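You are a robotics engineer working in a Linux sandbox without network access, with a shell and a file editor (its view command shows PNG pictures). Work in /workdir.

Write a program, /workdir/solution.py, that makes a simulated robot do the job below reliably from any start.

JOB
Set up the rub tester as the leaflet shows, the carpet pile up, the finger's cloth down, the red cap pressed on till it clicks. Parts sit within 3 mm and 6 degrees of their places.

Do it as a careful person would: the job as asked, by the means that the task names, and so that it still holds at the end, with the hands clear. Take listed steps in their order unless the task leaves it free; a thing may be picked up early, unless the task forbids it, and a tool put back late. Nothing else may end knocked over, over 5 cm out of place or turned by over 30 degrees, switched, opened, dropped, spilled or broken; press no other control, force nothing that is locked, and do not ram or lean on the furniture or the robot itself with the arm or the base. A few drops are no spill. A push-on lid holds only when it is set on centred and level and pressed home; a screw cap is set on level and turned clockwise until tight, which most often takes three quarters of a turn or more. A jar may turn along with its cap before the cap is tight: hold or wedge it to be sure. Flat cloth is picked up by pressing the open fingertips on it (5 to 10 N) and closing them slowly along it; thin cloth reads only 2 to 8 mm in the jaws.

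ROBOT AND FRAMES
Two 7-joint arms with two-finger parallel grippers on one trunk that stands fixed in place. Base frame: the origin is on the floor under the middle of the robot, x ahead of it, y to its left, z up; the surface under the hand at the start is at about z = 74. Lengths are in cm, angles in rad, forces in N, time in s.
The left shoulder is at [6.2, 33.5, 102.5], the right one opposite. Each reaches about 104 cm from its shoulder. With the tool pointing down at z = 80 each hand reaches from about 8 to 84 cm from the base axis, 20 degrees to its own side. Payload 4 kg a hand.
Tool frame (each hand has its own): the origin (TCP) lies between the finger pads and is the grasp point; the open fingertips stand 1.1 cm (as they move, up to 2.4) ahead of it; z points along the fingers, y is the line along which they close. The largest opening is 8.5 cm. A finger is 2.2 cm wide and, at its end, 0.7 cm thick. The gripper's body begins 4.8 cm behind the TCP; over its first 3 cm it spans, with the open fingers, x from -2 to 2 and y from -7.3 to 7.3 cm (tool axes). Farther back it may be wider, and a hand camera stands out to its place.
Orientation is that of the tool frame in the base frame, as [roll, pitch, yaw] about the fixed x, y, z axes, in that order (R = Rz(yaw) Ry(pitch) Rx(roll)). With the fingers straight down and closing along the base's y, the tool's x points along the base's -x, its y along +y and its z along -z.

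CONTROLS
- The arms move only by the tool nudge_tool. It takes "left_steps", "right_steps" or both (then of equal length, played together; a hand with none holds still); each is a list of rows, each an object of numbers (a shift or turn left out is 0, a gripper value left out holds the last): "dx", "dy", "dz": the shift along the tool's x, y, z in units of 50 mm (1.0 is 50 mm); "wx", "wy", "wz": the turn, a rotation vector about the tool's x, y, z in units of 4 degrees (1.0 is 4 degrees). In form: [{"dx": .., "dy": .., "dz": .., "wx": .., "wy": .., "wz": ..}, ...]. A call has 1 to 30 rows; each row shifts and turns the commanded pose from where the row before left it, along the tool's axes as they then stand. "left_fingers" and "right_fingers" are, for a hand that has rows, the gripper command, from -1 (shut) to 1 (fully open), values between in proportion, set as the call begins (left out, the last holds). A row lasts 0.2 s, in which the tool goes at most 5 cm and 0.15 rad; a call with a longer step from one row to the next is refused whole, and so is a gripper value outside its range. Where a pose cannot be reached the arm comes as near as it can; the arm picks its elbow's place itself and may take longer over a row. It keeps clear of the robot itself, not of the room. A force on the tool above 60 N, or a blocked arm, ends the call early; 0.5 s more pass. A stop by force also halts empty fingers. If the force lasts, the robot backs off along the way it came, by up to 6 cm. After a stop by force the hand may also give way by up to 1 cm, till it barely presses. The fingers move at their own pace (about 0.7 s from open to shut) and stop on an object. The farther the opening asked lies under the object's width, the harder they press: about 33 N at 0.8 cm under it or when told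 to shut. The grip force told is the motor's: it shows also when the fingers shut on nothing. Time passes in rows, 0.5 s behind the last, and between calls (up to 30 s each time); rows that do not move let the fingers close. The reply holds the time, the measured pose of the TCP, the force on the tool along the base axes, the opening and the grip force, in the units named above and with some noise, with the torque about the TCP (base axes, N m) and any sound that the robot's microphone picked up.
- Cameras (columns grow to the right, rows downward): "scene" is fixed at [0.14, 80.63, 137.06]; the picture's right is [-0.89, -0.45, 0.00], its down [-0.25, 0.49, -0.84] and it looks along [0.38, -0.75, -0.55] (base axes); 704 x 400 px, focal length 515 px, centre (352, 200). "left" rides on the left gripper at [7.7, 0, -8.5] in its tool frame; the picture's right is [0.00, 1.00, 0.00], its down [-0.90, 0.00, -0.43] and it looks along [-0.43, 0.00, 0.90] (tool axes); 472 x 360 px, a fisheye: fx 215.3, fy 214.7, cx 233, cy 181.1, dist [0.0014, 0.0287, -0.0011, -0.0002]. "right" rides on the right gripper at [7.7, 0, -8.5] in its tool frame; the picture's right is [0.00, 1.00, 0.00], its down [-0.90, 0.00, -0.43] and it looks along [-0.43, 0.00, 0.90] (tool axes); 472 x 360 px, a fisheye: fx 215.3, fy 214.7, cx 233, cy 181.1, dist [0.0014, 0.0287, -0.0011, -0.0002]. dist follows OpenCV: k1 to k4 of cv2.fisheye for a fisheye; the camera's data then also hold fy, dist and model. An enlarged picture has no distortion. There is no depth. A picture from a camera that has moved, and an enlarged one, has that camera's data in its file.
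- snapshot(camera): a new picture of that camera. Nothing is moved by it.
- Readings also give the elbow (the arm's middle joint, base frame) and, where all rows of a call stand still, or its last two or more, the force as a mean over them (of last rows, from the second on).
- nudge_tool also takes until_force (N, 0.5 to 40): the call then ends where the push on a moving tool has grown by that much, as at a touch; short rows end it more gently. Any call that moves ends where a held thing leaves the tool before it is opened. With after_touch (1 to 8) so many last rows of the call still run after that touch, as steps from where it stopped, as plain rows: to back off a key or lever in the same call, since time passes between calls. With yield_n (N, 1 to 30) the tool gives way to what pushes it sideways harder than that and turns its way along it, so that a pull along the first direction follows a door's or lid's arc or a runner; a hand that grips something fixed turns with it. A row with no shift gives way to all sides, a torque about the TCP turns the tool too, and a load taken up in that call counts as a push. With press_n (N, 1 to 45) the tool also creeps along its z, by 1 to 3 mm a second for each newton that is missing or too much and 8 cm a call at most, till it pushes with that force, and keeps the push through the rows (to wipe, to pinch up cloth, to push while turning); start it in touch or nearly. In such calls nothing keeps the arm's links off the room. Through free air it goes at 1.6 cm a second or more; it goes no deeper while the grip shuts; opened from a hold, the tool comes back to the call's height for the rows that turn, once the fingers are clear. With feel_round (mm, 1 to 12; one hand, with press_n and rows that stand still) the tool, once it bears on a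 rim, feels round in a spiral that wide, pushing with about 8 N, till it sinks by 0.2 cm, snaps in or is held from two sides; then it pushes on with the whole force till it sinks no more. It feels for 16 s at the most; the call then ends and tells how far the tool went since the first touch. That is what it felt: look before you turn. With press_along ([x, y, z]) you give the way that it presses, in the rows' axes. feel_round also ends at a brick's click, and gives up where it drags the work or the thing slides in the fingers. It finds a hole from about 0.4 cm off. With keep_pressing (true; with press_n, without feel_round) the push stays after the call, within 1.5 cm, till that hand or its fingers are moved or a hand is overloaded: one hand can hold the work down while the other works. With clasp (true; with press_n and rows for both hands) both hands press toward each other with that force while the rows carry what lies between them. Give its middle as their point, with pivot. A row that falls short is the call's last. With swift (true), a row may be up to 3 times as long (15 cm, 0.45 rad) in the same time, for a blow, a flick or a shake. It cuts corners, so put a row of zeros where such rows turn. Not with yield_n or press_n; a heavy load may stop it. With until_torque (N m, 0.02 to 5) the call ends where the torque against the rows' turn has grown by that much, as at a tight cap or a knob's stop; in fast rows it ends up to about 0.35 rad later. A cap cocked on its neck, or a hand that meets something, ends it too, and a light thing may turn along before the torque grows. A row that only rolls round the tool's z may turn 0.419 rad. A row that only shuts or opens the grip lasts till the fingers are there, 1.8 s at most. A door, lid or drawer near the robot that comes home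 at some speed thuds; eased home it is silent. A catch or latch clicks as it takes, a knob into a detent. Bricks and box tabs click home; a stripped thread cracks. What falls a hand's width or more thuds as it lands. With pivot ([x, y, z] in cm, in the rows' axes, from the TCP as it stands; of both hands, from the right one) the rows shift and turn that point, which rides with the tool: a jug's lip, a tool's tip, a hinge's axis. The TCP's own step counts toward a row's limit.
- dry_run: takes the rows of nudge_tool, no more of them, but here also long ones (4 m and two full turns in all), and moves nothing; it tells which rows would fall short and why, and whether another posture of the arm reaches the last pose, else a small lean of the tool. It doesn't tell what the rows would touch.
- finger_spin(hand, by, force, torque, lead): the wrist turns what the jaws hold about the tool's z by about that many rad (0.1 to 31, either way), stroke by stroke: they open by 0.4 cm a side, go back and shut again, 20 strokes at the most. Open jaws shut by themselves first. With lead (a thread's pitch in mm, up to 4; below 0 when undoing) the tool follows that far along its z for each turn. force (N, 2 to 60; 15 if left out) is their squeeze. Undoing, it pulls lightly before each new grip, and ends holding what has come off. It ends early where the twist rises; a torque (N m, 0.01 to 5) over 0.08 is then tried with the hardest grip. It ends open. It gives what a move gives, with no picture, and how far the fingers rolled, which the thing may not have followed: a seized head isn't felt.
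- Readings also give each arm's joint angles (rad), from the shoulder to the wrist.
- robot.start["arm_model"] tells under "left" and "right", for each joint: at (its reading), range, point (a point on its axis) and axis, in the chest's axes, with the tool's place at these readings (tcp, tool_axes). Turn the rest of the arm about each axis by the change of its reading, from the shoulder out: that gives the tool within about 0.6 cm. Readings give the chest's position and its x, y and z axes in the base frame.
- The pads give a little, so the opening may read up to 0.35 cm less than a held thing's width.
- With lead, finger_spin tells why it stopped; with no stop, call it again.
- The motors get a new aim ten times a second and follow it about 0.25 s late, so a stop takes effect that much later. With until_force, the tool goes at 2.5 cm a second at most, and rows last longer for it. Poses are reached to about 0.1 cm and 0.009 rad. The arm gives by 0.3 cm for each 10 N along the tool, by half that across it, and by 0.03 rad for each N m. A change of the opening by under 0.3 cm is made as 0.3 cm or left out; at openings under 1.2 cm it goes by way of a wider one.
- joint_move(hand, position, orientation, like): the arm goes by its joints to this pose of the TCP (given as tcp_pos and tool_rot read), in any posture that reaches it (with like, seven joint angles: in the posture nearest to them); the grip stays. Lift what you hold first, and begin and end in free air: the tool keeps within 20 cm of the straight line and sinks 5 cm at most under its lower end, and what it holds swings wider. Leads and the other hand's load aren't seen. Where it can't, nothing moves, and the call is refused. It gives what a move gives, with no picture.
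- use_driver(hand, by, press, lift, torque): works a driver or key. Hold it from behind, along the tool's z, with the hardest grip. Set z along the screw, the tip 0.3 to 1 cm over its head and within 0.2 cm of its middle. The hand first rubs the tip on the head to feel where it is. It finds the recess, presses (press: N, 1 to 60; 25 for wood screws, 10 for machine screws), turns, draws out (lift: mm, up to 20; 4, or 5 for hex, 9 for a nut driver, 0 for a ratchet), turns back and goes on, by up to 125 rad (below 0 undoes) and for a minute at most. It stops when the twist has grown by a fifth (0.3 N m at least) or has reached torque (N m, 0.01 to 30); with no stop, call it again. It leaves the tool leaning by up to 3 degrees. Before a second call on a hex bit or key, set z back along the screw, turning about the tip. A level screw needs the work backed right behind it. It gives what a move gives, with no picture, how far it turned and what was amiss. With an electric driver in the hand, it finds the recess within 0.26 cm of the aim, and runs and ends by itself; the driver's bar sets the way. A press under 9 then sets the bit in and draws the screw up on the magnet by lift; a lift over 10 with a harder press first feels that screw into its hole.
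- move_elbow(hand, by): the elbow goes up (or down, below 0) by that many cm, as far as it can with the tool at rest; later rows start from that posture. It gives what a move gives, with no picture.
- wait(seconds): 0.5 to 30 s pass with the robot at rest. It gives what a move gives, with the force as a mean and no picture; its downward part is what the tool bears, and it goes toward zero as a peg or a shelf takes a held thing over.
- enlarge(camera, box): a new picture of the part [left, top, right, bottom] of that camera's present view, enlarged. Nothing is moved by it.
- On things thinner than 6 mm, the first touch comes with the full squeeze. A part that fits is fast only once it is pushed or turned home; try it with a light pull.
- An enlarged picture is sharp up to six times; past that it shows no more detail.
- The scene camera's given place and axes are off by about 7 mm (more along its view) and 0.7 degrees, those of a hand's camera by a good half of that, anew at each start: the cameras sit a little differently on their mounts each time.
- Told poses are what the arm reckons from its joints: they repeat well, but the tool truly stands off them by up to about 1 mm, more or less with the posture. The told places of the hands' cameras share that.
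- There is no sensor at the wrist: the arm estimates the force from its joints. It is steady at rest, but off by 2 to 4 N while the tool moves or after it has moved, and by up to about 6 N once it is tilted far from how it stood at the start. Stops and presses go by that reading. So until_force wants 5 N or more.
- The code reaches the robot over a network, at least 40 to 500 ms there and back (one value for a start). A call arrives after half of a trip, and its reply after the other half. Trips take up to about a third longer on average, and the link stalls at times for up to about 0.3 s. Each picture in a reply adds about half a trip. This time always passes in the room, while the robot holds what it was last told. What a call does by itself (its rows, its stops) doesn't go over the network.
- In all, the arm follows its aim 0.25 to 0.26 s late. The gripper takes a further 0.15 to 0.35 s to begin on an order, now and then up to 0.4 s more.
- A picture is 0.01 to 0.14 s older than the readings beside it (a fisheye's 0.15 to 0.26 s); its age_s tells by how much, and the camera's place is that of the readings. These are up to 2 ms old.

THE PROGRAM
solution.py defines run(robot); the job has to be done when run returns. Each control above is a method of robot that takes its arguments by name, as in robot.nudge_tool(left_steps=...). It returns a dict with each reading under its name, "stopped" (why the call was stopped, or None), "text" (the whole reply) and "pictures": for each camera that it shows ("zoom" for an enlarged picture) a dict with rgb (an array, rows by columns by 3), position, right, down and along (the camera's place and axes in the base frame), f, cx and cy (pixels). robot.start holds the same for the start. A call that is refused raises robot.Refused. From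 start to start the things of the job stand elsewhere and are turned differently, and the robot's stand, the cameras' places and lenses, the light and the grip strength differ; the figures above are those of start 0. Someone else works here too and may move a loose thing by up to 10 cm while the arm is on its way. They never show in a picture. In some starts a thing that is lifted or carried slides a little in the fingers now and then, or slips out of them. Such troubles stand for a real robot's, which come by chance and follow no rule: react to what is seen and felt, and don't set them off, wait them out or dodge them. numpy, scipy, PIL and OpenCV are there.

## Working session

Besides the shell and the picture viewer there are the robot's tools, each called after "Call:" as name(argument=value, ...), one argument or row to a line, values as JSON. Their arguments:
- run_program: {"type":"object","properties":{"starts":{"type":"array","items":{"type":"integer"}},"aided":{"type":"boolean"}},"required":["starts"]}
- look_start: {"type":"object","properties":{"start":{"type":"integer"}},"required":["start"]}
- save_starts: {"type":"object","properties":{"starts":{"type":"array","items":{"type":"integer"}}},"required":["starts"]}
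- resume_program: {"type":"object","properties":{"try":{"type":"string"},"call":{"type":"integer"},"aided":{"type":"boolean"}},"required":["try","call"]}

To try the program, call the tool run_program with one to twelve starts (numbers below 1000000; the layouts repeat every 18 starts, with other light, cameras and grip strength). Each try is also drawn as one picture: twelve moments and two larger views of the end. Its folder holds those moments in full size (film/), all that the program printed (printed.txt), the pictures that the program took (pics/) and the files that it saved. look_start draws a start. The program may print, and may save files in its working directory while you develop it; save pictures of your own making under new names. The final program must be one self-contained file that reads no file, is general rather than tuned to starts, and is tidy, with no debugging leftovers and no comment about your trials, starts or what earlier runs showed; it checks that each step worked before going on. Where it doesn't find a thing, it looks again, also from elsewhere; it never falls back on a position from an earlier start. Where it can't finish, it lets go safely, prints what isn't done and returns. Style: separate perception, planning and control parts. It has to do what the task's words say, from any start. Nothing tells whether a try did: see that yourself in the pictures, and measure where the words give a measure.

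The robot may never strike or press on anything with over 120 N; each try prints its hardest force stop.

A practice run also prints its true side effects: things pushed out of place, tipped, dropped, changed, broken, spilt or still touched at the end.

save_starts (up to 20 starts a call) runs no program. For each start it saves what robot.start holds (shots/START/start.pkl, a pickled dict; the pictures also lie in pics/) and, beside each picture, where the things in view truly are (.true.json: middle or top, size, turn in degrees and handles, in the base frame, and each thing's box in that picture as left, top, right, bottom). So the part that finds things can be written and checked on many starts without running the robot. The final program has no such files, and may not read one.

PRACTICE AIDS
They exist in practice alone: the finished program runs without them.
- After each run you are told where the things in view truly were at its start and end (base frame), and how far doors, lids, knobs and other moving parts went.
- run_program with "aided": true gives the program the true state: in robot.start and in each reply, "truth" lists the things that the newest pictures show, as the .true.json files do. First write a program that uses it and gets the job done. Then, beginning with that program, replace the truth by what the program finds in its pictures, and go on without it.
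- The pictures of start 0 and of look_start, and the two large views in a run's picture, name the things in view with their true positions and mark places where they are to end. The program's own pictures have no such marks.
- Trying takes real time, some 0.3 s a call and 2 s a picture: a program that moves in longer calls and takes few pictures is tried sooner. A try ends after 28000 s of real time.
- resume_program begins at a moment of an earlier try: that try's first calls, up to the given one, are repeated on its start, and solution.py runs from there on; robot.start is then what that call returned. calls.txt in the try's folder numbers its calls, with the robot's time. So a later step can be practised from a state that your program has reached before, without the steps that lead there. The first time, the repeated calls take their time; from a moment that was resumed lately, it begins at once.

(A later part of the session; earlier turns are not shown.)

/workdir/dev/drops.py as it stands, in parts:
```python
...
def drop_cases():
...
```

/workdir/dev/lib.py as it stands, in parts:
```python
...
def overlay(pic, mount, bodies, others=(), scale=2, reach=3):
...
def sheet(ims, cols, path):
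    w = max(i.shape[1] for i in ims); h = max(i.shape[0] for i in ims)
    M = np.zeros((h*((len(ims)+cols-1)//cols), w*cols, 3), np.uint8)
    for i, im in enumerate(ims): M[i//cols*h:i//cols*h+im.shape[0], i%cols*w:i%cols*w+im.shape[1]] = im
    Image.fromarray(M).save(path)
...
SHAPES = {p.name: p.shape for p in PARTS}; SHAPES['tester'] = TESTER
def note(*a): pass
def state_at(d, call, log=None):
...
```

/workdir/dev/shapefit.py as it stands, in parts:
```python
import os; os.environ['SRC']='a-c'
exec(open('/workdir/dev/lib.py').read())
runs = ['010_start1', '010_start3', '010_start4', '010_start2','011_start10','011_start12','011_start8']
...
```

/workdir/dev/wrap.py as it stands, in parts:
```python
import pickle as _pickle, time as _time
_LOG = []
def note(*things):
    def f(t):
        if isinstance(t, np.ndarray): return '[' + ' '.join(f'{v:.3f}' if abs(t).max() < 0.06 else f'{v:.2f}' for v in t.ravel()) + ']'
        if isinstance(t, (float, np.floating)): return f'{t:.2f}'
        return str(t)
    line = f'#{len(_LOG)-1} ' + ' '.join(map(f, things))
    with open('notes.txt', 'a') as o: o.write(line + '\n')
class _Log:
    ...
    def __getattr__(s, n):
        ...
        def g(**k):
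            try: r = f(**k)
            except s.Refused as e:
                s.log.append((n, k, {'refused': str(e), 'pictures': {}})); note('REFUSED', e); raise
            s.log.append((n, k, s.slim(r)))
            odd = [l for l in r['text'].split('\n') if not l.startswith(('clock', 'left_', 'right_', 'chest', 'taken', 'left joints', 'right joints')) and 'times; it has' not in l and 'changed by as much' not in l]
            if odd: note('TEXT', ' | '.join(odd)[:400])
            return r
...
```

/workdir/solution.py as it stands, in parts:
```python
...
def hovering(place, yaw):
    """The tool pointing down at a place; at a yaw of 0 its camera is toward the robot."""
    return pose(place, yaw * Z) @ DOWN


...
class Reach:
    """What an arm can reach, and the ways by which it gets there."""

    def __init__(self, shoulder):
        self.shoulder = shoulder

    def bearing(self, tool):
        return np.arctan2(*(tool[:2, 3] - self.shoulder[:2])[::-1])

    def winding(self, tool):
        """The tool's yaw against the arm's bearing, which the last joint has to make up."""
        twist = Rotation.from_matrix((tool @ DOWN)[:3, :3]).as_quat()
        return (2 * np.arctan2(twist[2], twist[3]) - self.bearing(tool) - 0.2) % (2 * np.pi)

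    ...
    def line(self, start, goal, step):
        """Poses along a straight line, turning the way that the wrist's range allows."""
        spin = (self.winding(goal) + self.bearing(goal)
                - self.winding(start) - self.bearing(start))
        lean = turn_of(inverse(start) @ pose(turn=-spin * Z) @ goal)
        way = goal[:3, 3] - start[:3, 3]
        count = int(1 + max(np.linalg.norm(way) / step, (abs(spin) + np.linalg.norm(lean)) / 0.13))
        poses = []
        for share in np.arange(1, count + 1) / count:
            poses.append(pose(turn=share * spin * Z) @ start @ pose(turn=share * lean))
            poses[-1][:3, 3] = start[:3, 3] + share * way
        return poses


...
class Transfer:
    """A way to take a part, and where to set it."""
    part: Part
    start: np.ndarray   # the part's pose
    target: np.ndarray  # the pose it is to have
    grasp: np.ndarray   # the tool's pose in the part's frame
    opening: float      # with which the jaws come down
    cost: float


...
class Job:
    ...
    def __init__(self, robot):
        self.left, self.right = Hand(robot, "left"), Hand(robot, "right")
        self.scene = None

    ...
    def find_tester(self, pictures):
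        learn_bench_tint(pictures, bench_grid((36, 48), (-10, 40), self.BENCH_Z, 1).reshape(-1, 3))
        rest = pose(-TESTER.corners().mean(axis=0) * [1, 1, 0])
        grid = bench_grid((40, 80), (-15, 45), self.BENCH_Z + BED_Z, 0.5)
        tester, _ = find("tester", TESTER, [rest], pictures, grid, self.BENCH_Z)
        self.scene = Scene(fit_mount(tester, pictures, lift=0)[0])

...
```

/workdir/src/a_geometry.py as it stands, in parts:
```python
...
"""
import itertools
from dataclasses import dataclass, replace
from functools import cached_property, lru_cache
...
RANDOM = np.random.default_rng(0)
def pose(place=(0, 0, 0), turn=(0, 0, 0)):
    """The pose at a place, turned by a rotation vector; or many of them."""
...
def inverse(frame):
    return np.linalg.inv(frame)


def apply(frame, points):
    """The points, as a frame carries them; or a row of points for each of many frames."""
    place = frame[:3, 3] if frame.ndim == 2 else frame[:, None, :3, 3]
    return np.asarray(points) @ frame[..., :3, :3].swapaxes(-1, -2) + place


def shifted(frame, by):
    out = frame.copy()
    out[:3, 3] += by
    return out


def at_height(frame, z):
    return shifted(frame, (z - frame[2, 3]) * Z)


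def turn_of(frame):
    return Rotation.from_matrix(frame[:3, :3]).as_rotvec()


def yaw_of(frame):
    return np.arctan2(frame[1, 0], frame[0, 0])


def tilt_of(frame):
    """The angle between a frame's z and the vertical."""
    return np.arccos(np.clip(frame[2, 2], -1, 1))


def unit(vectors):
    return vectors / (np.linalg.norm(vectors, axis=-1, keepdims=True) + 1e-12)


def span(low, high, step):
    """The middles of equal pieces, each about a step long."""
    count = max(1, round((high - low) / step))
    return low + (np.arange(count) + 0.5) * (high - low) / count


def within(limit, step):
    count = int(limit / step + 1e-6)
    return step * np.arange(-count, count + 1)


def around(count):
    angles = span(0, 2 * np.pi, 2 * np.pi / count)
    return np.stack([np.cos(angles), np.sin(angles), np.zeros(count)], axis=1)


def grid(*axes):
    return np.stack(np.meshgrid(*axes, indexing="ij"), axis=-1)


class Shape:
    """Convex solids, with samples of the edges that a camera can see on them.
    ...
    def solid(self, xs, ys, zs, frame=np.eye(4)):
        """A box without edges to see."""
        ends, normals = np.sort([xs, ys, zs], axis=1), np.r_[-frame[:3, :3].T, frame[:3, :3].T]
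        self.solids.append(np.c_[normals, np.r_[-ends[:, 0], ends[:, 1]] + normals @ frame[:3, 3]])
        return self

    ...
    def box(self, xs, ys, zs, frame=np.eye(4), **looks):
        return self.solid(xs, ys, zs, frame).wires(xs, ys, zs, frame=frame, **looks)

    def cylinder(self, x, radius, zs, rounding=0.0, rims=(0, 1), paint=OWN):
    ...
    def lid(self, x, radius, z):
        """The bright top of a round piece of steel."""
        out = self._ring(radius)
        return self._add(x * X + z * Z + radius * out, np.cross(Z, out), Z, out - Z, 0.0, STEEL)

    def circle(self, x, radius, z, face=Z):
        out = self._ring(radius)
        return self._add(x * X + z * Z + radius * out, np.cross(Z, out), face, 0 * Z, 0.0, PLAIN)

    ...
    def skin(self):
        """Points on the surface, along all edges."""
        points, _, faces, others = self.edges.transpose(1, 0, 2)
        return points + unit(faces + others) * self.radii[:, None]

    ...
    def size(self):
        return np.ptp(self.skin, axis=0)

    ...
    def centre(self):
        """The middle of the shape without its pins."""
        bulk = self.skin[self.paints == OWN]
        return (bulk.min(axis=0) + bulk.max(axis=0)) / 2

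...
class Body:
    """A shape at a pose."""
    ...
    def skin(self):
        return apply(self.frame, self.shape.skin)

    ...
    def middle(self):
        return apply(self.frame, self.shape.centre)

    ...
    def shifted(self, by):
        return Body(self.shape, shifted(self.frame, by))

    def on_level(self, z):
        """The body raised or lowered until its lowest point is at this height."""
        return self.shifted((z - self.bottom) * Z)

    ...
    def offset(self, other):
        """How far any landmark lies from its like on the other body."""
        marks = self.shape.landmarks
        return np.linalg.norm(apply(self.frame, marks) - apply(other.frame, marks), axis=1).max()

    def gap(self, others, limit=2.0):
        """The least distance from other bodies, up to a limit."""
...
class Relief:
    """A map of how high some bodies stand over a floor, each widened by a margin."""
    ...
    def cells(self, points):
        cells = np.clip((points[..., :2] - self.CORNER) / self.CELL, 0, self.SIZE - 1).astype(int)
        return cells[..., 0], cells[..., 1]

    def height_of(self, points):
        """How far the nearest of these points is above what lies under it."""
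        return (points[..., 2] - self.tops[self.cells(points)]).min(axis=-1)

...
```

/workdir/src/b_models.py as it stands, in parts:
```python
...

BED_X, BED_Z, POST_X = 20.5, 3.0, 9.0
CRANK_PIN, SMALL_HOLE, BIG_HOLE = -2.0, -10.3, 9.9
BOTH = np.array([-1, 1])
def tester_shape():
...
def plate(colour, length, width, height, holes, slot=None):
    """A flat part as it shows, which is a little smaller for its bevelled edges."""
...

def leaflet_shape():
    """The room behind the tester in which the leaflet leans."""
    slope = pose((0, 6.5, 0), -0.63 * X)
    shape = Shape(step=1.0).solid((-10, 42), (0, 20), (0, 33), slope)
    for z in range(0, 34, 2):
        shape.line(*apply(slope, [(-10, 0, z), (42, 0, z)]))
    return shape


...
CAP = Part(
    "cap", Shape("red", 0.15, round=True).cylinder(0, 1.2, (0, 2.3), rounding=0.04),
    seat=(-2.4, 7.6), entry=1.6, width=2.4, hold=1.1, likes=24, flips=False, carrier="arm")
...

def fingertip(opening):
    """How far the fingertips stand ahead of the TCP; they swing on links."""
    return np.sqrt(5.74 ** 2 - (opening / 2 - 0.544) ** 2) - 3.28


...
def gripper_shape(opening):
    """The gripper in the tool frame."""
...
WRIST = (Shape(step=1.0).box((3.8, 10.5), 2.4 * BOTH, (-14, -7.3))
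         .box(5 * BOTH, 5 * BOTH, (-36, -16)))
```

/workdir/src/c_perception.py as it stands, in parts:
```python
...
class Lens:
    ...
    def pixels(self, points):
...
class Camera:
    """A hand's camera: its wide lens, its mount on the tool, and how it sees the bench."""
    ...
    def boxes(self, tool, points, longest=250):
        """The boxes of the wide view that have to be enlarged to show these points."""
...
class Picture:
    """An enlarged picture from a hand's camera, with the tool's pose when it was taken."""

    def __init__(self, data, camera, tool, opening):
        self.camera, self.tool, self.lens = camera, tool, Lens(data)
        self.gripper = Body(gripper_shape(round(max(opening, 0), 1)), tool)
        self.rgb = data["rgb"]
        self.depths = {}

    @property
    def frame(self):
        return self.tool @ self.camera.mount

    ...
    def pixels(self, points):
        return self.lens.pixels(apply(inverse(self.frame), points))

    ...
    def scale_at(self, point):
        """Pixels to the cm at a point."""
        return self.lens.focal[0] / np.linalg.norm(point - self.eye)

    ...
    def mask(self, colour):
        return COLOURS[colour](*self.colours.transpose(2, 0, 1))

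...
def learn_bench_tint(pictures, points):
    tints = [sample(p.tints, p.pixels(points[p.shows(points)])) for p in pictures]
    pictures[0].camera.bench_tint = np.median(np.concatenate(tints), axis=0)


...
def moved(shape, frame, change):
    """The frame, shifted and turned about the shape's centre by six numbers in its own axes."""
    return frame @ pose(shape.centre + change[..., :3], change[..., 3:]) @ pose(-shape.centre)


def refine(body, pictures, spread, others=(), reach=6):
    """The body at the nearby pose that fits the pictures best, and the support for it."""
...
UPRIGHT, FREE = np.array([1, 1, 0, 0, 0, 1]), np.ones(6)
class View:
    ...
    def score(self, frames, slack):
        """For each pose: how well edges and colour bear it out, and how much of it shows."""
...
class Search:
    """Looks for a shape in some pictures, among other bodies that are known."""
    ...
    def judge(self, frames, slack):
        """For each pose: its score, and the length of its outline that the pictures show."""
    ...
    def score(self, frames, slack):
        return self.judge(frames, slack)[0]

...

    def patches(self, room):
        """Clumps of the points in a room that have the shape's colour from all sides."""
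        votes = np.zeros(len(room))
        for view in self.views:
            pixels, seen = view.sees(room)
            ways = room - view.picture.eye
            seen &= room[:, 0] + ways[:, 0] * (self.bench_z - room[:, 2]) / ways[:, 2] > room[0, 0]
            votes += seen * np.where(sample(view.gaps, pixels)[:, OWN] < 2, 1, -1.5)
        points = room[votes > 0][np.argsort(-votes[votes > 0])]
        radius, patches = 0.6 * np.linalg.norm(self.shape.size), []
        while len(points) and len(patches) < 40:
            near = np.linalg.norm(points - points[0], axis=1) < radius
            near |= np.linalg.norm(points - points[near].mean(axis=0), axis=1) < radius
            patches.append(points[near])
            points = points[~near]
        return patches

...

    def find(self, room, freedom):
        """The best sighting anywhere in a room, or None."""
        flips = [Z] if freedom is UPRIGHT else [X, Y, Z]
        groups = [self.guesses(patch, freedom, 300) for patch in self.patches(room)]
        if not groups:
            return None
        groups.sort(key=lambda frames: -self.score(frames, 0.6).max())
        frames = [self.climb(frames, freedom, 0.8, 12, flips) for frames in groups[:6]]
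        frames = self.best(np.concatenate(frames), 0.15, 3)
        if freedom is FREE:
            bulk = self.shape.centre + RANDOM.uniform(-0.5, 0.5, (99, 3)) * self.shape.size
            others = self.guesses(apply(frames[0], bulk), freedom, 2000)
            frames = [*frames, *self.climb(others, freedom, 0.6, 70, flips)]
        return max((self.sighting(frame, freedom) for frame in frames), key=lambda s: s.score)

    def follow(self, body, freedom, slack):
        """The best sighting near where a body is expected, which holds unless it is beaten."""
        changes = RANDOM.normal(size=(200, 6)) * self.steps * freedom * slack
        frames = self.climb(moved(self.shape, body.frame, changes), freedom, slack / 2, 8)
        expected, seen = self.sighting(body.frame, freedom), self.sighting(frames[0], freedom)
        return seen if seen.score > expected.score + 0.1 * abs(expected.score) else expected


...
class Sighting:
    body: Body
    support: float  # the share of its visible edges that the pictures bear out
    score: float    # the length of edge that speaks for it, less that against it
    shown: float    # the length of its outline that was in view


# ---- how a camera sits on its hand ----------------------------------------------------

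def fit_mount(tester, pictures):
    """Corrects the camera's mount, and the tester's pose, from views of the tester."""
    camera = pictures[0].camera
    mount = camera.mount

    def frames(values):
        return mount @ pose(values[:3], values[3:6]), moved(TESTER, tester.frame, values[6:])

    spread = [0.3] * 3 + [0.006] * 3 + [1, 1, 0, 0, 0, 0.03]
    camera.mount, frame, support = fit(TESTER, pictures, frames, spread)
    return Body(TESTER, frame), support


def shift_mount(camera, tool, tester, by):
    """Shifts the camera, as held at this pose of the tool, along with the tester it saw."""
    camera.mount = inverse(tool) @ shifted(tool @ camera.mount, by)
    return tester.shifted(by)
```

View /workdir/pics/a.png

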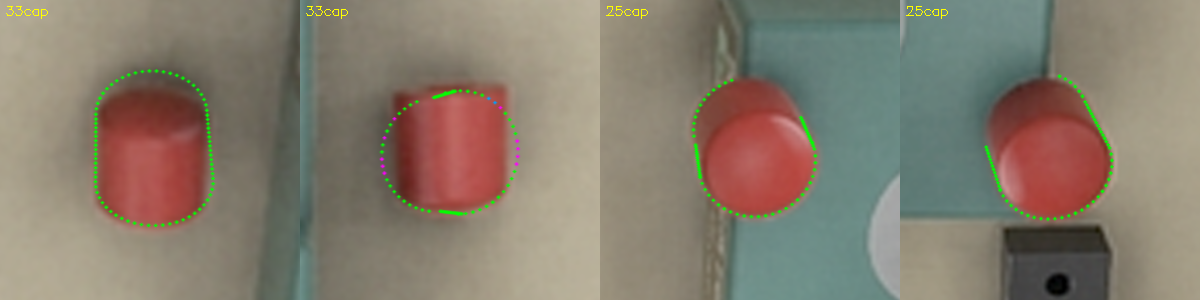

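```bash
cd /workdir && cat > dev/t13.py <<'E'
import os; os.environ['SRC']='a-c'
exec(open('/workdir/dev/drops.py').read().split("if __name__")[0])
cases=drop_cases()
tag,name,pics,bodies,t,f=cases[33]
bodies.pop(name,None); o=bodies['tester'].frame; z=o[2,3]
s=Search(SHAPES[name],pics,list(bodies.values()),z)
print(t, [round(p.scale_at(np.array(t['centre'])),1) for p in pics])
for turn in (0*X, np.pi/2*X, -np.pi/2*X, np.pi/2*Y):
    fr=pose(t['centre'],turn)@pose(-CAP.shape.centre)
    r=s.follow(Body(CAP.shape,fr),FREE,0.3)
    print(turn, np.round(r.body.frame[:3,2],2), r.support, r.score, r.shown, [np.round(v.score(r.body.frame[None],0.12)[:,0],1) for v in s.views])
    if turn[0]>0: keep=r.body
ims=[]
c=np.array(t['centre'])
for half in (pics[:2], pics[2:]):
    p = min(half, key=lambda p: np.linalg.norm(p.pixels(c)-236))
    k = 150/(p.scale_at(c)*(max(t['size'])/2+1))
    ims.append(cv2.getRectSubPix(overlay(p, p.camera.mount, [keep], list(bodies.values()), scale=k), (300, 300), tuple(map(float, p.pixels(c)*k))))
    ims.append(cv2.getRectSubPix(cv2.resize(np.dstack([p.mask('red').astype(np.uint8)*200,(np.linalg.norm(p.edge_field,axis=2)*255).astype(np.uint8)]+[0*p.mask('red').astype(np.uint8)]),None,fx=k,fy=k), (300, 300), tuple(map(float, p.pixels(c)*k))))
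sheet(ims,4,'/workdir/pics/a.png')
E
python3 dev/t13.py
```

```text
{'name': 'red retaining cap', 'centre': [50.1, 26.0, 75.2], 'size': [2.4, 2.4, 2.5], 'yaw': 4.0, 'tilt': 87, 'foot_top_z': [73.5, 76.8]} [np.float64(8.8), np.float64(8.8), np.float64(9.8), np.float64(9.8)]
[0. 0. 0.] [-0.14 -0.15  0.98] 0.9528619647026062 42.92373451525958 44.55 [array([8.9, 8.5]), array([11.2, 12. ]), array([11.5, 12. ]), array([11.3, 12. ])]
[1.57079633 0.         0.        ] [-0.05  0.99  0.15] 0.9634551405906677 41.90083847919788 45.3 [array([8.1, 9.3]), array([10.6, 12. ]), array([11.7, 12. ]), array([11.5, 12. ])]
[-1.57079633 -0.         -0.        ] [-0.05  0.99  0.15] 0.9634551405906677 41.856822386891906 45.3 [array([8.1, 9.3]), array([10.5, 12. ]), array([11.7, 12. ]), array([11.5, 12. ])]
[0.         1.57079633 0.        ] [ 0.99  0.06 -0.08] 0.8644067645072937 29.127730483442843 44.55 [array([4.6, 8.5]), array([ 4.5, 12. ]), array([ 9.9, 12. ]), array([10.2, 12. ])]
```

View /workdir/pics/a.png

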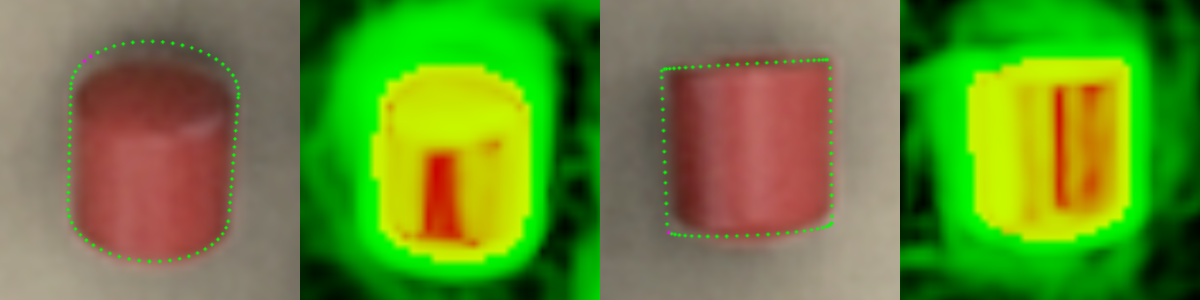

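```bash
cd /workdir && python3 - <<'E'
p='src/b_models.py'; s=open(p).read()
a=s.index('def leaflet_shape():'); b=s.index('def fingertip(opening):')
s=s[:a]+'''def surroundings_shape():
    """The room that the leaning leaflets and the rig next to the tester take up."""
    slope = pose((0, 6.5, 0), -0.63 * X)
    shape = Shape(step=1.0).box((49, 90), (FRONT_Y, 6.5), (0, 3)).box((49, 90), (-17, 9), (0, 12))
    for z in range(0, 34, 2):
        shape.line(*apply(slope, [(-10, 0, z), (90, 0, z)]))
    return shape.solid((-10, 90), (0, 20), (0, 33), slope)


class Grip:
    """Two faces for the jaws: the part's axis across them, and points midway between them."""

    def __init__(self, axis, width, xs=(0,), ys=(0,), zs=(0,)):
        self.axis, self.width, self.points = axis, width, grid(xs, ys, zs).reshape(-1, 3)


@dataclass(frozen=True, eq=False)
class Part:
    name: str
    shape: Shape
    seat: tuple           # x and z of its underside on the tester
    entry: float          # how far over its seat it first meets a fence, pin or hole
    carrier: str          # the thing that decides where exactly it sits
    grips: list           # it is fitted with the first of them
    likes: int = 1        # how many turns about its upright axis look alike
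    flips: bool = False   # whether it is the same upside down
    topples: tuple = ()   # turns from which it falls back upright
    sides: tuple = ()     # turns in which it stays


TESTER, SURROUNDINGS = tester_shape(), surroundings_shape()
CARPET = Part(
    "carpet", Shape("purple").box(6.47 * BOTH, 2.47 * BOTH, (0, 0.3), rims=(0,))
    .box(6.45 * BOTH, 2.45 * BOTH, (0.3, 0.8), rims=(1,)),
    seat=(BED_X, BED_Z), entry=0.5, carrier="tester",
    grips=[Grip(Y, 5.0, within(5, 1.25), zs=[0.45]), Grip(Z, 0.8, within(5, 2.5), BOTH, [0.4])],
    likes=2, topples=(1.1 * Y, 0.9 * X), sides=(np.pi * Y,))
FRAME = Part(
    "frame", plate("grey", 16.8, 5.8, 0.9, [(-7.5, 0.38), (7.5, 0.38)], (5.6 * BOTH, 1.6)),
    seat=(BED_X, 4.0), entry=1.8, carrier="tester",
    grips=[Grip(Y, 5.8, within(7, 1.4), zs=[0.5]), Grip(Y, 1.3, within(4, 2), 2.25 * BOTH, [0.5]),
           Grip(Z, 0.9, within(6, 3), 2.25 * BOTH, [0.45])],
    likes=2, flips=True, topples=(0.9 * X,))
BLOCK = Part(
    "block", plate("black", 6.0, 2.8, 1.6, [(0.4, 0.58), (2.0, 0.38)])
    .pin(CRANK_PIN, 0.4, (1.6, 4.2), tip=0.25, taper=0.4),
    seat=(-0.4, 5.0), entry=1.4, carrier="tester",
    grips=[Grip(Y, 2.8, within(2, 1), zs=[0.7]), Grip(X, 6.0, zs=[0.7]),
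           Grip(Z, 1.6, (0.5, 1.8), zs=[0.8])],
    sides=(np.pi / 2 * X, -np.pi / 2 * X, np.pi / 2 * Y))
ARM = Part(
    "arm", plate("yellow", 23.4, 3.0, 1.0, [(SMALL_HOLE, 0.48), (BIG_HOLE, 0.88)],
                 ((0.3, 5.9), 0.48)),
    seat=(7.9, 6.6), entry=2.6, carrier="block",
    grips=[Grip(Y, 3.0, within(9, 1.5), zs=[0.5]), Grip(Z, 1.0, within(9, 3), zs=[0.5])],
    flips=True, topples=(0.9 * X,))
CAP = Part(
    "cap", Shape("red", 0.15, round=True).cylinder(0, 1.2, (0, 2.3), rounding=0.04),
    seat=(-2.4, 7.6), entry=1.6, carrier="arm",
    grips=[Grip(Y, 2.4, zs=[1.1]), Grip(Z, 2.3, zs=[1.15])], likes=24, sides=(np.pi / 2 * Y,))
FINGER = Part(
    "finger", Shape("grey", 0.15, round=True).cylinder(0, 0.8, (0, 5.2), rims=(0,))
    .lid(0, 0.8, 5.2).pin(0, 0.4, (5.2, 7.6), tip=0.25, taper=0.4),
    seat=(17.8, 4.0), entry=3.6, carrier="arm",
    grips=[Grip(Y, 1.6, zs=(1.2, 3.0, 4.4)), Grip(Y, 0.8, zs=[6.8])],
    likes=24, sides=(np.pi / 2 * Y,))
WEIGHT = Part(
    "weight", Shape("blue", round=True).cylinder(0, 2.3, (0, 2.2), rounding=0.05)
    .circle(0, 0.58, 2.2).circle(0, 0.58, 0, -Z),
    seat=(17.8, 9.2), entry=2.4, carrier="finger",
    grips=[Grip(Y, 4.6, zs=[0.9]), Grip(Z, 2.2, (0, 1.3), zs=[1.1])],
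    likes=24, flips=True, topples=(0.7 * X,))
PARTS = CARPET, FRAME, BLOCK, ARM, CAP, FINGER, WEIGHT


def likenesses(part, frame):
    """The poses in which a part looks as it does in this one."""
    spins = pose(turn=np.arange(part.likes)[:, None] * 2 * np.pi / part.likes * Z)
    over = pose(2 * part.shape.centre[2] * Z, np.pi * X)
    return frame @ (np.r_[spins, spins @ over] if part.flips else spins)


'''+s[b:]
s=s.replace('''BED_X, BED_Z, POST_X = 20.5, 3.0, 9.0
''','''BED_X, BED_Z, POST_X, FRONT_Y = 20.5, 3.0, 9.0, -30.5
''')
open(p,'w').write(s)

p='src/c_perception.py'; s=open(p).read()
s=s.replace('''    def patches(self, room):
        """Clumps of the points in a room that have the shape's colour from all sides."""''','''    def patches(self, room, front):
        """Clumps of the points in a room that have the shape's colour from all sides.

        What is seen against the floor, before the bench's front at this x, doesn't count.
        """''').replace("/ ways[:, 2] > room[0, 0]","/ ways[:, 2] > front")
s=s.replace('''    def find(self, room, freedom):''','''    def find(self, room, front, freedom):''').replace("for patch in self.patches(room)]","for patch in self.patches(room, front)]")
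s=s.replace('''    shown: float    # the length of its outline that was in view
''','''    shown: float    # the length of its outline that was in view

    def passes(self, share):
        """Whether enough of it was in view, and this share of that bears it out."""
        return self.shown > 3 and self.support > share and self.score > share * self.shown
''')
s=s.replace('''    """An enlarged picture from a hand's camera, with the tool's pose when it was taken."""''','''    """A picture from a hand's camera, with the tool's pose when it was taken."""''')
s=s.replace('''def fit_mount(tester, pictures):''','''def find_tester(pictures, bench_z):
    """The tester and a first correction of the mount, from views of the whole bench; or None."""
    learn_bench_tint(pictures, grid(span(36, 48, 1), span(-10, 40, 1), [bench_z]).reshape(-1, 3))
    room = grid(span(40, 80, 1), span(-15, 50, 1), bench_z + np.array([1.5, BED_Z]))
    sighting = Search(TESTER, pictures, [], bench_z).find(room.reshape(-1, 3), 40, UPRIGHT)
    if sighting is None:
        return None
    mount = pictures[0].camera.mount
    tester, support = fit_mount(sighting.body.on_level(bench_z), pictures)
    note("tester", sighting.support, support, tester.frame[:3, 3])
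    if support > 0.6:
        return tester
    pictures[0].camera.mount = mount
    return None


def fit_mount(tester, pictures):''')
s=s.rstrip('\n')+'''


# ---- where everything is --------------------------------------------------------------

class Scene:
    """Where the tester stands, where each part was last seen, and which are fitted."""

    def __init__(self, tester):
        self.bodies = {"tester": tester}
        self.fitted = set()

    @property
    def origin(self):
        return self.bodies["tester"].frame

    @property
    def bench_z(self):
        return self.origin[2, 3]

    @property
    def loose(self):
        return [part for part in PARTS if part.name in self.bodies and part not in self.fitted]

    def others(self, name):
        return [body for other, body in self.bodies.items() if other != name]

    def seat_of(self, part):
        """The part as it is to sit on its carrier, given the play in the pins."""
        seat = self.origin @ pose((part.seat[0], 0, part.seat[1]))
        if part.carrier not in (fitted.name for fitted in self.fitted):
            return Body(part.shape, seat)
        carrier = self.bodies[part.carrier].frame
        if part is ARM:
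            pin = apply(carrier, CRANK_PIN * X)
            way = apply(self.origin, POST_X * X) - pin
            seat = pose((*pin[:2], seat[2, 3]), np.arctan2(way[1], way[0]) * Z)
            return Body(part.shape, seat @ pose(-SMALL_HOLE * X))
        spot = {CAP: SMALL_HOLE * X, FINGER: BIG_HOLE * X, WEIGHT: 7.0 * Z}[part]
        seat[:2, 3] = apply(carrier, spot)[:2]
        return Body(part.shape, seat)

    def is_in_place(self, part):
        """Whether the part was last seen where the leaflet has it."""
        seat = self.seat_of(part)
        return part.name in self.bodies and any(
            Body(part.shape, frame).offset(seat) < 0.35
            for frame in likenesses(part, self.bodies[part.name].frame))

    def stands(self, body):
        """Whether a body stands upright on the bench."""
        return tilt_of(body.frame) < 0.03 and abs(body.bottom - self.bench_z) < 0.3

    def search(self, part, pictures, held=False):
        return Search(part.shape, pictures, self.others(part.name), self.bench_z, held)

    def keep(self, part, body):
        """Notes where a part is; one that is nearly on the bench is on it."""
        if body.bottom < self.bench_z + 0.3:
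            body = body.on_level(self.bench_z)
        frames = likenesses(part, body.frame)[::part.likes]
        self.bodies[part.name] = Body(part.shape, frames[frames[:, 2, 2].argmax()])

    def locate(self, part, pictures, near=None):
        """Searches the whole bench for a part, or the room near a point; tells if it is found."""
        search, front = self.search(part, pictures), apply(self.origin, FRONT_Y * Y)[0]
        if near is None:
            room = apply(self.origin, grid(span(-28, 52, 0.5), span(FRONT_Y, 12, 0.5),
                                           span(0, 12, 0.6)).reshape(-1, 3))
        else:
            room = near + grid(*[within(part.shape.size.max() / 2 + 2, 0.4)] * 3).reshape(-1, 3)
            room = room[room[:, 2] > self.bench_z]
        sightings = [search.find(room[room[:, 2] < self.bench_z + part.shape.size[2]], front, UPRIGHT)]
        if near is not None or not (sightings[0] and sightings[0].passes(0.75)):
            sightings += [search.sighting(self.seat_of(part).frame, UPRIGHT),
                          search.find(room, front, FREE)]
        note("locate", part.name, *[s and f"{s.support:.2f} {s.score:.0f}/{s.shown:.0f}" for s in sightings])
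        sightings = [sighting for sighting in sightings if sighting and sighting.passes(0.45)]
        if sightings:
            level = [s for s in sightings if s.score > 0.93 * max(s.score for s in sightings)]
            self.keep(part, level[0].body)
            note("   at", apply(inverse(self.origin), self.bodies[part.name].middle), (inverse(self.origin) @ self.bodies[part.name].frame)[:3, 2])
        return bool(sightings)

    def is_gone(self, part, pictures):
        """Whether the pictures show the part's last place, and don't show it there."""
        score, shown = self.search(part, pictures).judge(self.bodies[part.name].frame[None], 0.25)
        _GONE.append(f"{part.name[:3]} {score[0]:.0f}/{shown[0]:.0f}")
        return shown[0] > 5 and score[0] < 0.2 * shown[0]

    def review(self, pictures):
        """Brings all parts up to date from views of the whole bench; returns those found anew."""
        order = sorted(PARTS, key=lambda part: (part.name in self.bodies,
                                                part.shape.colour in ("grey", "black")))
        found = []
        for part in order:
            if part.name in self.bodies and not self.is_gone(part, pictures):
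                continue
            if self.locate(part, pictures):
                found.append(part)
                if not self.is_in_place(part):
                    self.fitted.discard(part)
            elif part not in self.fitted:
                self.bodies.pop(part.name, None)
        return found

    def follow(self, part, pictures):
        """Measures a loose part anew; tells whether it is about where it was."""
        body = self.bodies[part.name]
        freedom, slack, share = (UPRIGHT, 1.0, 0.6) if self.stands(body) else (FREE, 0.3, 0.4)
        sighting = self.search(part, pictures).follow(body, freedom, slack)
        note("follow", part.name, sighting.support, f"{sighting.score:.0f}/{sighting.shown:.0f}", sighting.body.offset(body))
        if sighting.passes(share):
            self.keep(part, sighting.body)
        return sighting.passes(share)

    def follow_held(self, part, grip, pictures):
        """Measures a part that may have slid or turned between the jaws; tells if it is there."""
        freedom, body = np.r_[1 - 0.8 * grip.axis, 0.15 + 0.85 * grip.axis], self.bodies[part.name]
        sighting = self.search(part, pictures, held=True).follow(body, freedom, 1.0)
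        change = inverse(body.frame) @ sighting.body.frame
        note("held", part.name, sighting.support, f"{sighting.score:.0f}/{sighting.shown:.0f}", apply(change, part.shape.centre) - part.shape.centre, turn_of(change))
        if sighting.passes(0.4):
            self.bodies[part.name] = sighting.body
        return sighting.passes(0.4)

    def measure(self, name, pictures, spread):
        """Refines the pose of the tester, with all that is on it, or of a fitted part."""
        before = self.bodies[name]
        after, support = refine(before, pictures, spread, self.others(name), reach=5)
        local = inverse(self.origin) @ after.frame
        note("  measure", name, support, local[:3, 3], turn_of(local))
        if support > 0.5:
            riders = [part.name for part in self.fitted] if name == "tester" else []
            for each in [name, *riders]:
                body = self.bodies[each]
                self.bodies[each] = Body(body.shape, after.frame @ inverse(before.frame) @ body.frame)
        return support > 0.5

    def align(self, pictures, part=None):
        """Measures the tester and a part on it in the same pictures; tells if both show."""
        seen = self.measure("tester", pictures, (0.1, 0.1, 0.03, 0, 0, 0.003))
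        return self.measure(part, pictures, (0.1, 0.1, 0.03, 0, 0, 0.03)) if part else seen
'''
open(p,'w').write(s)
E
cat > src/d_planning.py <<'E'


# ======================================================================================
# Planning
# ======================================================================================

DOWN = pose(turn=np.pi * Y)
FULL_OPENING = 8.5
MOST_LEAN, MOST_SLANT = 1.1, 0.75


def hovering(place, yaw):
    """The tool pointing down at a place; at a yaw of 0 its camera is toward the robot."""
    return pose(place, yaw * Z) @ DOWN


def backward(tool):
    """The steepest way up that keeps what is between the jaws between them."""
    return unit(Z - tool[2, 1] * tool[:3, 1])


def hand_points(opening):
    return np.r_[gripper_shape(round(opening, 1)).skin[::2], WRIST.skin]


class Reach:
    """What an arm can reach, and the ways by which it gets there."""

    def __init__(self, shoulder):
        self.shoulder = shoulder

    def bearing(self, tools):
        return np.arctan2(tools[..., 1, 3] - self.shoulder[1], tools[..., 0, 3] - self.shoulder[0])

    def winding(self, tools):
        """The tool's yaw against the arm's bearing, which the last joint has to make up."""
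        up = tools @ DOWN
        yaw = np.arctan2(up[..., 1, 0] - up[..., 0, 1], up[..., 0, 0] + up[..., 1, 1])
        return (yaw - self.bearing(tools) - 0.2) % (2 * np.pi)

    def allows(self, tools):
        """Whether the wrist, the bend in it, and the last joint are within their ranges."""
        way = tools[..., :3, 3] - 31 * tools[..., :3, 2] - self.shoulder
        far, winding = np.linalg.norm(way, axis=-1), self.winding(tools)
        droop = np.arccos(np.clip((far ** 2 + 31.4 ** 2 - 42.1 ** 2) / (2 * 31.4 * far), -1, 1))
        slope = (np.arcsin(way[..., 2] / far) - droop)[..., None]
        forearm = np.cos(slope) * unit(way * [1, 1, 0]) + np.sin(slope) * Z
        bend = np.arccos(np.clip((forearm * tools[..., :3, 2]).sum(axis=-1), -1, 1))
        return (25 < far) & (far < 72) & (bend < 1.95) & (0.55 < winding) & (winding < 5.7)

    def strain(self, tools):
        """The cost of leaning the tool; infinite where it leans too far or is out of reach."""
        lean = np.arccos(np.clip(-tools[..., 2, 2], -1, 1))
        slant = np.arcsin(np.clip(np.abs(tools[..., 2, 1]), 0, 1))
        possible = (lean < MOST_LEAN) & (slant < MOST_SLANT) & self.allows(tools)
        return np.where(possible, 3 * lean ** 2 + lean + 2 * slant, np.inf)

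    def line(self, start, goal, step, turn=0.13):
        """Poses along a straight line, turning the way that the wrist's range allows."""
        spin = (self.winding(goal) + self.bearing(goal)
                - self.winding(start) - self.bearing(start))
        lean = turn_of(inverse(start) @ pose(turn=-spin * Z) @ goal)
        way = goal[:3, 3] - start[:3, 3]
        count = int(1 + max(np.linalg.norm(way) / step, (abs(spin) + np.linalg.norm(lean)) / turn))
        shares = np.arange(1, count + 1)[:, None] / count
        poses = pose(turn=shares * spin * Z) @ start @ pose(turn=shares * lean)
        poses[:, :3, 3] = start[:3, 3] + shares * way
        return list(poses)


@dataclass
class Transfer:
    """A way to take a part, and where to set it."""
    part: Part
    grip: Grip
    start: np.ndarray   # the part's pose
    target: np.ndarray  # the pose it is to have
    grasp: np.ndarray   # the tool's pose in the part's frame
    opening: float      # with which the jaws come down
    seats: bool         # whether the target is the part's seat

    @property
    def stops(self):
        take, put = self.start @ self.grasp, self.target @ self.grasp
        return [shifted(take, 8 * Z), take, shifted(take, 8 * Z), shifted(put, 6 * Z), put]


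@dataclass
class Drag:
    """A way to draw a part out of a tight spot with the shut fingertips."""
    part: Part
    touch: np.ndarray   # the tool's pose on the part
    way: np.ndarray

    @property
    def stops(self):
        return [shifted(self.touch, 8 * Z), self.touch, shifted(self.touch, self.way)]


def grasp_at(part, grip, axes, point, frames):
    """The tool's pose at a point, drawn back from whatever the part rests on in these poses.

    Returns the pose and how far it was drawn back; infinity where the pads lose the point.
    """
    tip = fingertip(grip.width)
    grasp = first = pose(point) @ axes @ pose((0.5 - tip) * Z)
    jaws = grid(1.1 * BOTH, (grip.width / 2 + 0.8) * BOTH, [tip]).reshape(-1, 3)
    for up in (frame[2, :3] for frame in frames):
        lack = (part.shape.skin @ up).min() + 0.17 - (apply(grasp, jaws) @ up).min()
        way = up - (up @ grip.axis) * grip.axis
        grasp = shifted(grasp, max(0, lack) * way / (way @ up))
    across, _, ahead = apply(inverse(grasp), point)
    holds = abs(across) < 1.3 and ahead < tip + (-0.1 if part.shape.round else 0.15)
    return grasp, np.linalg.norm(grasp[:3, 3] - first[:3, 3]) if holds else np.inf


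class Planner:
    """Plans for one part, or for the empty hand, in the scene as it is now known."""

    def __init__(self, scene, reach, part=None):
        self.scene, self.reach, self.part = scene, reach, part
        self.obstacles = scene.others(part and part.name) + [Body(SURROUNDINGS, scene.origin)]
        self.gaps = {}

    @property
    def body(self):
        return self.scene.bodies[self.part.name]

    def passage(self, start, goal, points, floor, margin):
        """A way from over one pose to over another, like a string drawn taut over all between."""
        path = np.array([start, *self.reach.line(start, goal, 2.0)])
        relief = Relief(self.obstacles, floor, margin=2.5)
        needs = path[:, 2, 3] + margin - relief.height_of(apply(path, points))
        needs[[0, -1]] = np.maximum(needs[[0, -1]], path[[0, -1], 2, 3])
        index = np.arange(len(path))
        chords = [np.interp(index, (i, k), (needs[i], needs[k]), left=0, right=0)
                  for i, k in itertools.combinations(index, 2)]
        return list(map(at_height, path, np.max(chords, axis=0)))

    def clearance(self, tool, opening):
        """The least gap between the hand and the obstacles, as it comes down to a pose."""
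        key = tool.round(2).tobytes(), opening
        if key not in self.gaps:
            gripper = Body(gripper_shape(round(opening, 1)), tool)
            wrist = Body(WRIST, tool).shifted(-0.5 * Z)
            bodies = gripper, gripper.shifted(3 * backward(tool)), wrist
            sunk = min(gripper.bottom, wrist.bottom) < self.scene.bench_z + 0.1
            self.gaps[key] = 0.0 if sunk else min(body.gap(self.obstacles) for body in bodies)
        return self.gaps[key]

    def can_put(self, grip, tool):
        return self.reach.strain(tool) < np.inf and self.clearance(tool, grip.width + 0.8) > 0.05

    def opening_for(self, grip, tool):
        """The best opening with which to come down on the part, and its cost."""
        options = [(np.inf, None)]
        for spare, cost in ((2.2, 0.0), (0.9, 0.5)):
            opening = min(grip.width + spare, FULL_OPENING)
            if (gap := self.clearance(tool, opening)) > 0.15:
                options.append((cost + 3 * max(0, 0.9 - gap), opening))
        cost, opening = min(options, key=lambda option: option[0])
        closing = Body(gripper_shape(round(grip.width + 0.6, 1)), tool)
        if opening and closing.gap([self.body]) > 0.1 and closing.gap(self.obstacles) > 0.05:
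            return opening, cost
        return None, np.inf

    def options(self, grips, targets, seats):
        """All pairs of a take and a put that the arm can turn to, each after its cost."""
        starts = likenesses(self.part, self.body.frame)
        frames, costs = (np.array(each) for each in zip(*targets))
        pitches = pose(turn=np.radians(np.arange(0, 360, 15))[:, None] * Y)
        for grip in grips:
            across = pose(turn=np.pi / 2 * np.cross(Y, grip.axis))
            turns = np.concatenate([across @ pose(turn=side * Z) @ pitches for side in (0, np.pi)])
            for point in grip.points:
                takes, puts = (ends[:, None] @ pose(point) @ turns for ends in (starts, frames))
                windings = self.reach.winding(takes)[:, None], self.reach.winding(puts)
                cost = (self.reach.strain(takes)[:, None] + self.reach.strain(puts)
                        + 0.05 * np.abs(windings[0] - windings[1]) - 0.03 * windings[1]
                        + costs[:, None] + 0.4 * np.linalg.norm(point - self.part.shape.centre))
                if seats:
                    cost[:, puts[..., 2, 2] > -0.95] = np.inf
                for i, j, k in np.argwhere(cost < np.inf):
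                    yield cost[i, j, k], (grip, turns[k], point, (starts[i], frames[j]))

    def transfers(self, grips, targets, seats, whim):
        """Yields the transfers to these targets that touch nothing, the cheapest first."""
        numbers = itertools.count()
        queue = [(cost + whim * RANDOM.random(), next(numbers), option)
                 for cost, option in (self.options(grips, targets, seats) if targets else ())]
        heapq.heapify(queue)
        while queue:
            cost, _, option = heapq.heappop(queue)
            if isinstance(option, Transfer):
                yield option
                continue
            grip, *_, (start, target) = option
            grasp, drawn = grasp_at(self.part, *option)
            if drawn == np.inf or not self.reach.allows(start @ grasp):
                continue
            opening, tightness = self.opening_for(grip, start @ grasp)
            if opening and self.can_put(grip, target @ grasp):
                heapq.heappush(queue, (cost + drawn + tightness, next(numbers), Transfer(
                    self.part, grip, start, target, grasp, opening, seats)))

    def room_around(self, points):
        """How much bare bench there is around each set of points, short of its front edge."""
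        relief = Relief(self.obstacles, self.scene.bench_z, margin=0)
        to_edge = (points - self.scene.origin[:3, 3]) @ self.scene.origin[:3, 1] - FRONT_Y
        return np.minimum(relief.room[relief.cells(points)], to_edge).min(axis=-1)

    def rests(self, turns, quarters):
        """Poses on clear bench, with their costs, for turns from upright and quarter yaws."""
        scene, shape, rests = self.scene, self.part.shape, []
        spots = grid(within(26, 2) + 14, within(8, 2) - 17, [0]).reshape(-1, 3)
        costs = 0.03 * np.linalg.norm(spots - [12, -14, 0], axis=1)
        costs += 0.02 * np.linalg.norm(apply(scene.origin, spots) - self.body.middle, axis=1)
        for turn, quarter in itertools.product(turns, quarters):
            places = scene.origin @ pose(spots, quarter * np.pi / 2 * Z)
            turned = pose(turn=turn) @ pose(-shape.centre)
            outline = np.r_[shape.skin[::7] - shape.centre, apply(turned, shape.skin[::7])]
            room = self.room_around(apply(places, outline))
            totals = costs + 0.6 * np.maximum(0, 6 - room) + np.linalg.norm(turn)
            for index in np.argsort(totals)[[0, 3, 9]]:
                if room[index] > 2:
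                    body = Body(shape, places[index] @ turned).on_level(scene.bench_z)
                    rests.append((body.frame, totals[index]))
        return rests

    def drags(self, whim):
        """Yields ways to drag the part toward bare bench without running it into anything."""
        body, ways = self.body, 6 * around(16)
        least = min(0, body.gap(self.obstacles)) - 0.15
        rooms = self.room_around(body.skin[::7, None] + ways[:, None, None]).clip(max=4).mean(axis=1)
        rooms += whim * RANDOM.random(len(ways)) - 0.05 * ways @ self.scene.origin[:3, 1]
        top = Relief([body], self.scene.bench_z, margin=0)
        spots = apply(body.frame, body.shape.centre + body.shape.size * np.c_[
            RANDOM.uniform(-0.35, 0.35, 40), RANDOM.uniform(-0.4, 0.4, (40, 2))])
        spots[:, 2] = top.tops[top.cells(spots)]
        spots = sorted(spots[spots[:, 2] > self.scene.bench_z + 0.5],
                       key=lambda spot: np.linalg.norm((spot - body.middle)[:2]))
        for way in ways[np.argsort(-rooms)[:6]]:
            if min(body.shifted(share * way).gap(self.obstacles) for share in (0.2, 0.5, 1)) < least:
                continue
            for spot, yaw in itertools.product(spots, (-np.pi / 2, np.pi / 2, np.pi)):
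                touch = hovering(spot + fingertip(0) * Z, yaw)
                if (Body(gripper_shape(0), touch).shifted(0.8 * Z).gap([body]) > 0.1 and all(
                        self.reach.allows(tool) and self.clearance(tool, 0) > 0.2
                        for tool in (shifted(touch, share * way) for share in (0, 0.5, 1)))):
                    yield Drag(self.part, touch, way)
                    break

    def moves(self, seats, whim):
        """Yields ways to bring the part on: to its seat, upright, onto a side, or just out.

        The whim is how much chance may add to a cost, so that a failed way isn't repeated.
        """
        part = self.part
        if seats:
            seat = [(self.scene.seat_of(part).frame, 0.0)]
            yield from itertools.islice(self.transfers(part.grips[:1], seat, True, whim), 8)
        for turns, quarters in (((0 * Z, *part.topples), range(4)), (part.sides, range(4))):
            rests = self.rests(turns, quarters)
            yield from itertools.islice(self.transfers(part.grips, rests, False, whim), 12)
        yield from self.drags(whim)

    def way_out(self):
        """The shortest shift after which nothing is over the part."""
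        for way in np.concatenate([[0 * X]] + [far * around(12) for far in (2, 4, 7)]):
            steps = [share * way + 0.4 * Z for share in (0.3, 0.6, 1)]
            steps += [way + up * Z for up in (1, 2, 3, 4)]
            if all(self.body.shifted(step).gap(self.obstacles) > -0.2 for step in steps):
                return way
        return 0 * X

    def blocker(self):
        """The topmost other part that lies on this one or over its seat, or None."""
        scene, part, blockers = self.scene, self.part, []
        for other in PARTS:
            if other in scene.fitted and PARTS.index(other) < PARTS.index(part):
                continue
            if other is not part and other.name in scene.bodies:
                body = scene.bodies[other.name]
                relief = Relief([body], scene.bench_z - 1, margin=0)
                if any(body.middle[2] > below.middle[2] and relief.height_of(below.cover) < -0.3
                       for below in (self.body, scene.seat_of(part))):
                    blockers.append(other)
        return max(blockers, key=lambda other: scene.bodies[other.name].middle[2], default=None)
E
sed -i 's/^import itertools$/import heapq\nimport itertools/; s/^from dataclasses import dataclass, replace$/from dataclasses import dataclass/' src/a_geometry.py
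cat > src/e_control.py <<'E'


# ======================================================================================
# Control
# ======================================================================================

class Setback(Exception):
    """A step didn't go as planned."""


class Hand:
    """One arm with its gripper and camera."""

    def __init__(self, robot, side):
        self.robot, self.side = robot, side
        shoulder = robot.start["arm_model"][side]["point"][1]
        self.reach = Reach(np.add(robot.start["chest position"], shoulder))
        self.heard = ""
        self._read(robot.start)
        self.camera = Camera(robot.start["pictures"][side], self.tool)

    def _read(self, reply):
        turn = Rotation.from_euler("xyz", reply[f"{self.side}_tool_rot"]).as_rotvec()
        self.tool = pose(reply[f"{self.side}_tcp_pos"], turn)
        self.opening = reply[f"{self.side}_opening"]
        self.force = np.array(reply[f"{self.side}_wrist_force"])
        self.holds = reply[f"{self.side}_grip_force"] > 5 and self.opening > 0.4
        self.heard += f" {reply.get('heard', '')}"
        self.resting = False
        return reply

    def _rows(self, poses):
        changes = [inverse(last) @ here for last, here in zip([self.tool, *poses], poses)]
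        return [dict(zip(("dx", "dy", "dz", "wx", "wy", "wz"),
                         np.r_[change[:3, 3] / 5, np.degrees(turn_of(change)) / 4].tolist()))
                for change in changes]

    def _lines(self, goals, *steps):
        return [here for start, goal in zip([self.tool, *goals], goals)
                for here in self.reach.line(start, goal, *steps)]

    def reaches(self, goals):
        """Whether the arm could go through these poses from where it is."""
        rows = self._rows(self._lines(goals, 20.0, 0.8))
        reply = self.robot.dry_run(**{f"{self.side}_steps": rows})
        return f"{self.side} hand would fall short" not in reply

    def play(self, poses, opening=None, **options):
        """Goes through poses until they end or it is stopped, and tells what stopped it."""
        if opening is not None:
            options[f"{self.side}_fingers"] = float(np.clip(2 * opening / FULL_OPENING - 1, -1, 1))
        for first in range(0, len(poses), 30):
            options[f"{self.side}_steps"] = self._rows(poses[first:first + 30])
            if stopped := self._read(self.robot.nudge_tool(**options))["stopped"]:
                return stopped
        return None

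    def move(self, *goals, step=3.0, **options):
        """Goes straight from pose to pose through free air."""
        if stopped := self.play(self._lines(goals, step), **options):
            raise Setback(stopped)
        error = inverse(self.tool) @ goals[-1]
        if np.linalg.norm(error[:3, 3]) > 1.5 or np.linalg.norm(turn_of(error)) > 0.15:
            raise Setback("the arm fell short")

    def unwind(self, goal):
        """Goes to a pose by its joints, into the posture with the elbow up and the wrist free."""
        roll = {"left": -1.5, "right": 1.5}[self.side]
        angles = Rotation.from_matrix(goal[:3, :3]).as_euler("xyz")
        self._read(self.robot.joint_move(
            hand=self.side, position=goal[:3, 3].tolist(), orientation=angles.tolist(),
            like=[0.0, 0.2, 0.0, 1.7, 0.0, 1.3, roll]))

    def feel(self, goal, force, step=0.3):
        """Goes slowly toward a pose, and tells whether a touch stopped it."""
        stopped = self.play(self._lines([goal], step), until_force=force)
        self.rest()
        return bool(stopped)

    def settle(self, goal):
        """Takes out what friction in the joints leaves of a move's error."""
        for _ in range(4):
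            self.rest()
            error = inverse(self.tool) @ goal
            if np.linalg.norm(error[:2, 3]) < 0.035 and np.linalg.norm(turn_of(error)) < 0.004:
                break
            self.move(goal, step=0.5)

    def jaws(self, opening):
        self.play([self.tool] * 4, opening=opening)
        self.rest()

    def rest(self):
        """Waits until the tool and the fingers stand still."""
        for _ in range(4):
            if self.resting:
                break
            before = np.r_[self.tool[:3, 3], self.opening / 3]
            self._read(self.robot.wait(seconds=0.5))
            self.resting = np.linalg.norm(np.r_[self.tool[:3, 3], self.opening / 3] - before) < 0.04

    def snapshot(self):
        self.rest()
        data = self.robot.snapshot(camera=self.side)["pictures"][self.side]
        return Picture(data, self.camera, self.tool, self.opening)

    def enlarge(self, boxes):
        self.rest()
        return [Picture(self.robot.enlarge(camera=self.side, box=box)["pictures"]["zoom"],
                        self.camera, self.tool, self.opening) for box in boxes]

    def look(self, *bodies, margin=1.0):
        """Enlarged pictures of these bodies and what is right around them."""
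        self.rest()
        points = np.concatenate([body.skin[::3] + margin * way
                                 for body in bodies for way in around(4)])
        return self.enlarge(self.camera.boxes(self.tool, points))


class Job:
    """Finds the parts and fits them to the tester, one after the other."""

    BENCH_Z = 74.0
    SEATED = 0.28
    # Passes over the bench: the hand's yaw, and the places from which it looks.
    PASSES = ((-np.pi / 2, [(42, 34), (42, 10), (42, -14)]),
              (np.pi / 2, [(52, 6), (52, 30), (52, 54)]),
              (np.pi, [(45, 50), (45, 15), (45, -15)]))

    def __init__(self, robot):
        self.hand, self.idle = Hand(robot, "left"), Hand(robot, "right")
        self.mishaps = (Setback, robot.Refused)
        self.scene = None
        self.carried = None     # the transfer that is under way
        self.clicked = False
        self.surveyed = False   # whether nothing was moved since the last survey
        self.setbacks = 0       # since a part was last fitted

    def run(self):
        """Works until all is done or nothing more can be, and returns the parts left undone."""
        for _ in range(80):
            try:
                if self.scene is None:
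                    self.prepare()
                elif self.troubled:
                    self.recover()
                self.troubled = False
                if self.advance():
                    break
            except self.mishaps as mishap:
                note("SETBACK", mishap, self.hand.tool[:3, 3])
                self.troubled, self.setbacks = True, self.setbacks + 1
                if self.setbacks > 14:
                    break
        with contextlib.suppress(*self.mishaps):
            self.withdraw()
        return [part for part in PARTS if not self.scene or part not in self.scene.fitted]

    # ---- moving about ----

    def planner(self, part=None):
        return Planner(self.scene, self.hand.reach, part)

    def travel(self, goal, opening=FULL_OPENING):
        """Takes the empty hand to a pose, or as near above it as it passes freely."""
        hand, scene = self.hand, self.scene
        if scene is None:
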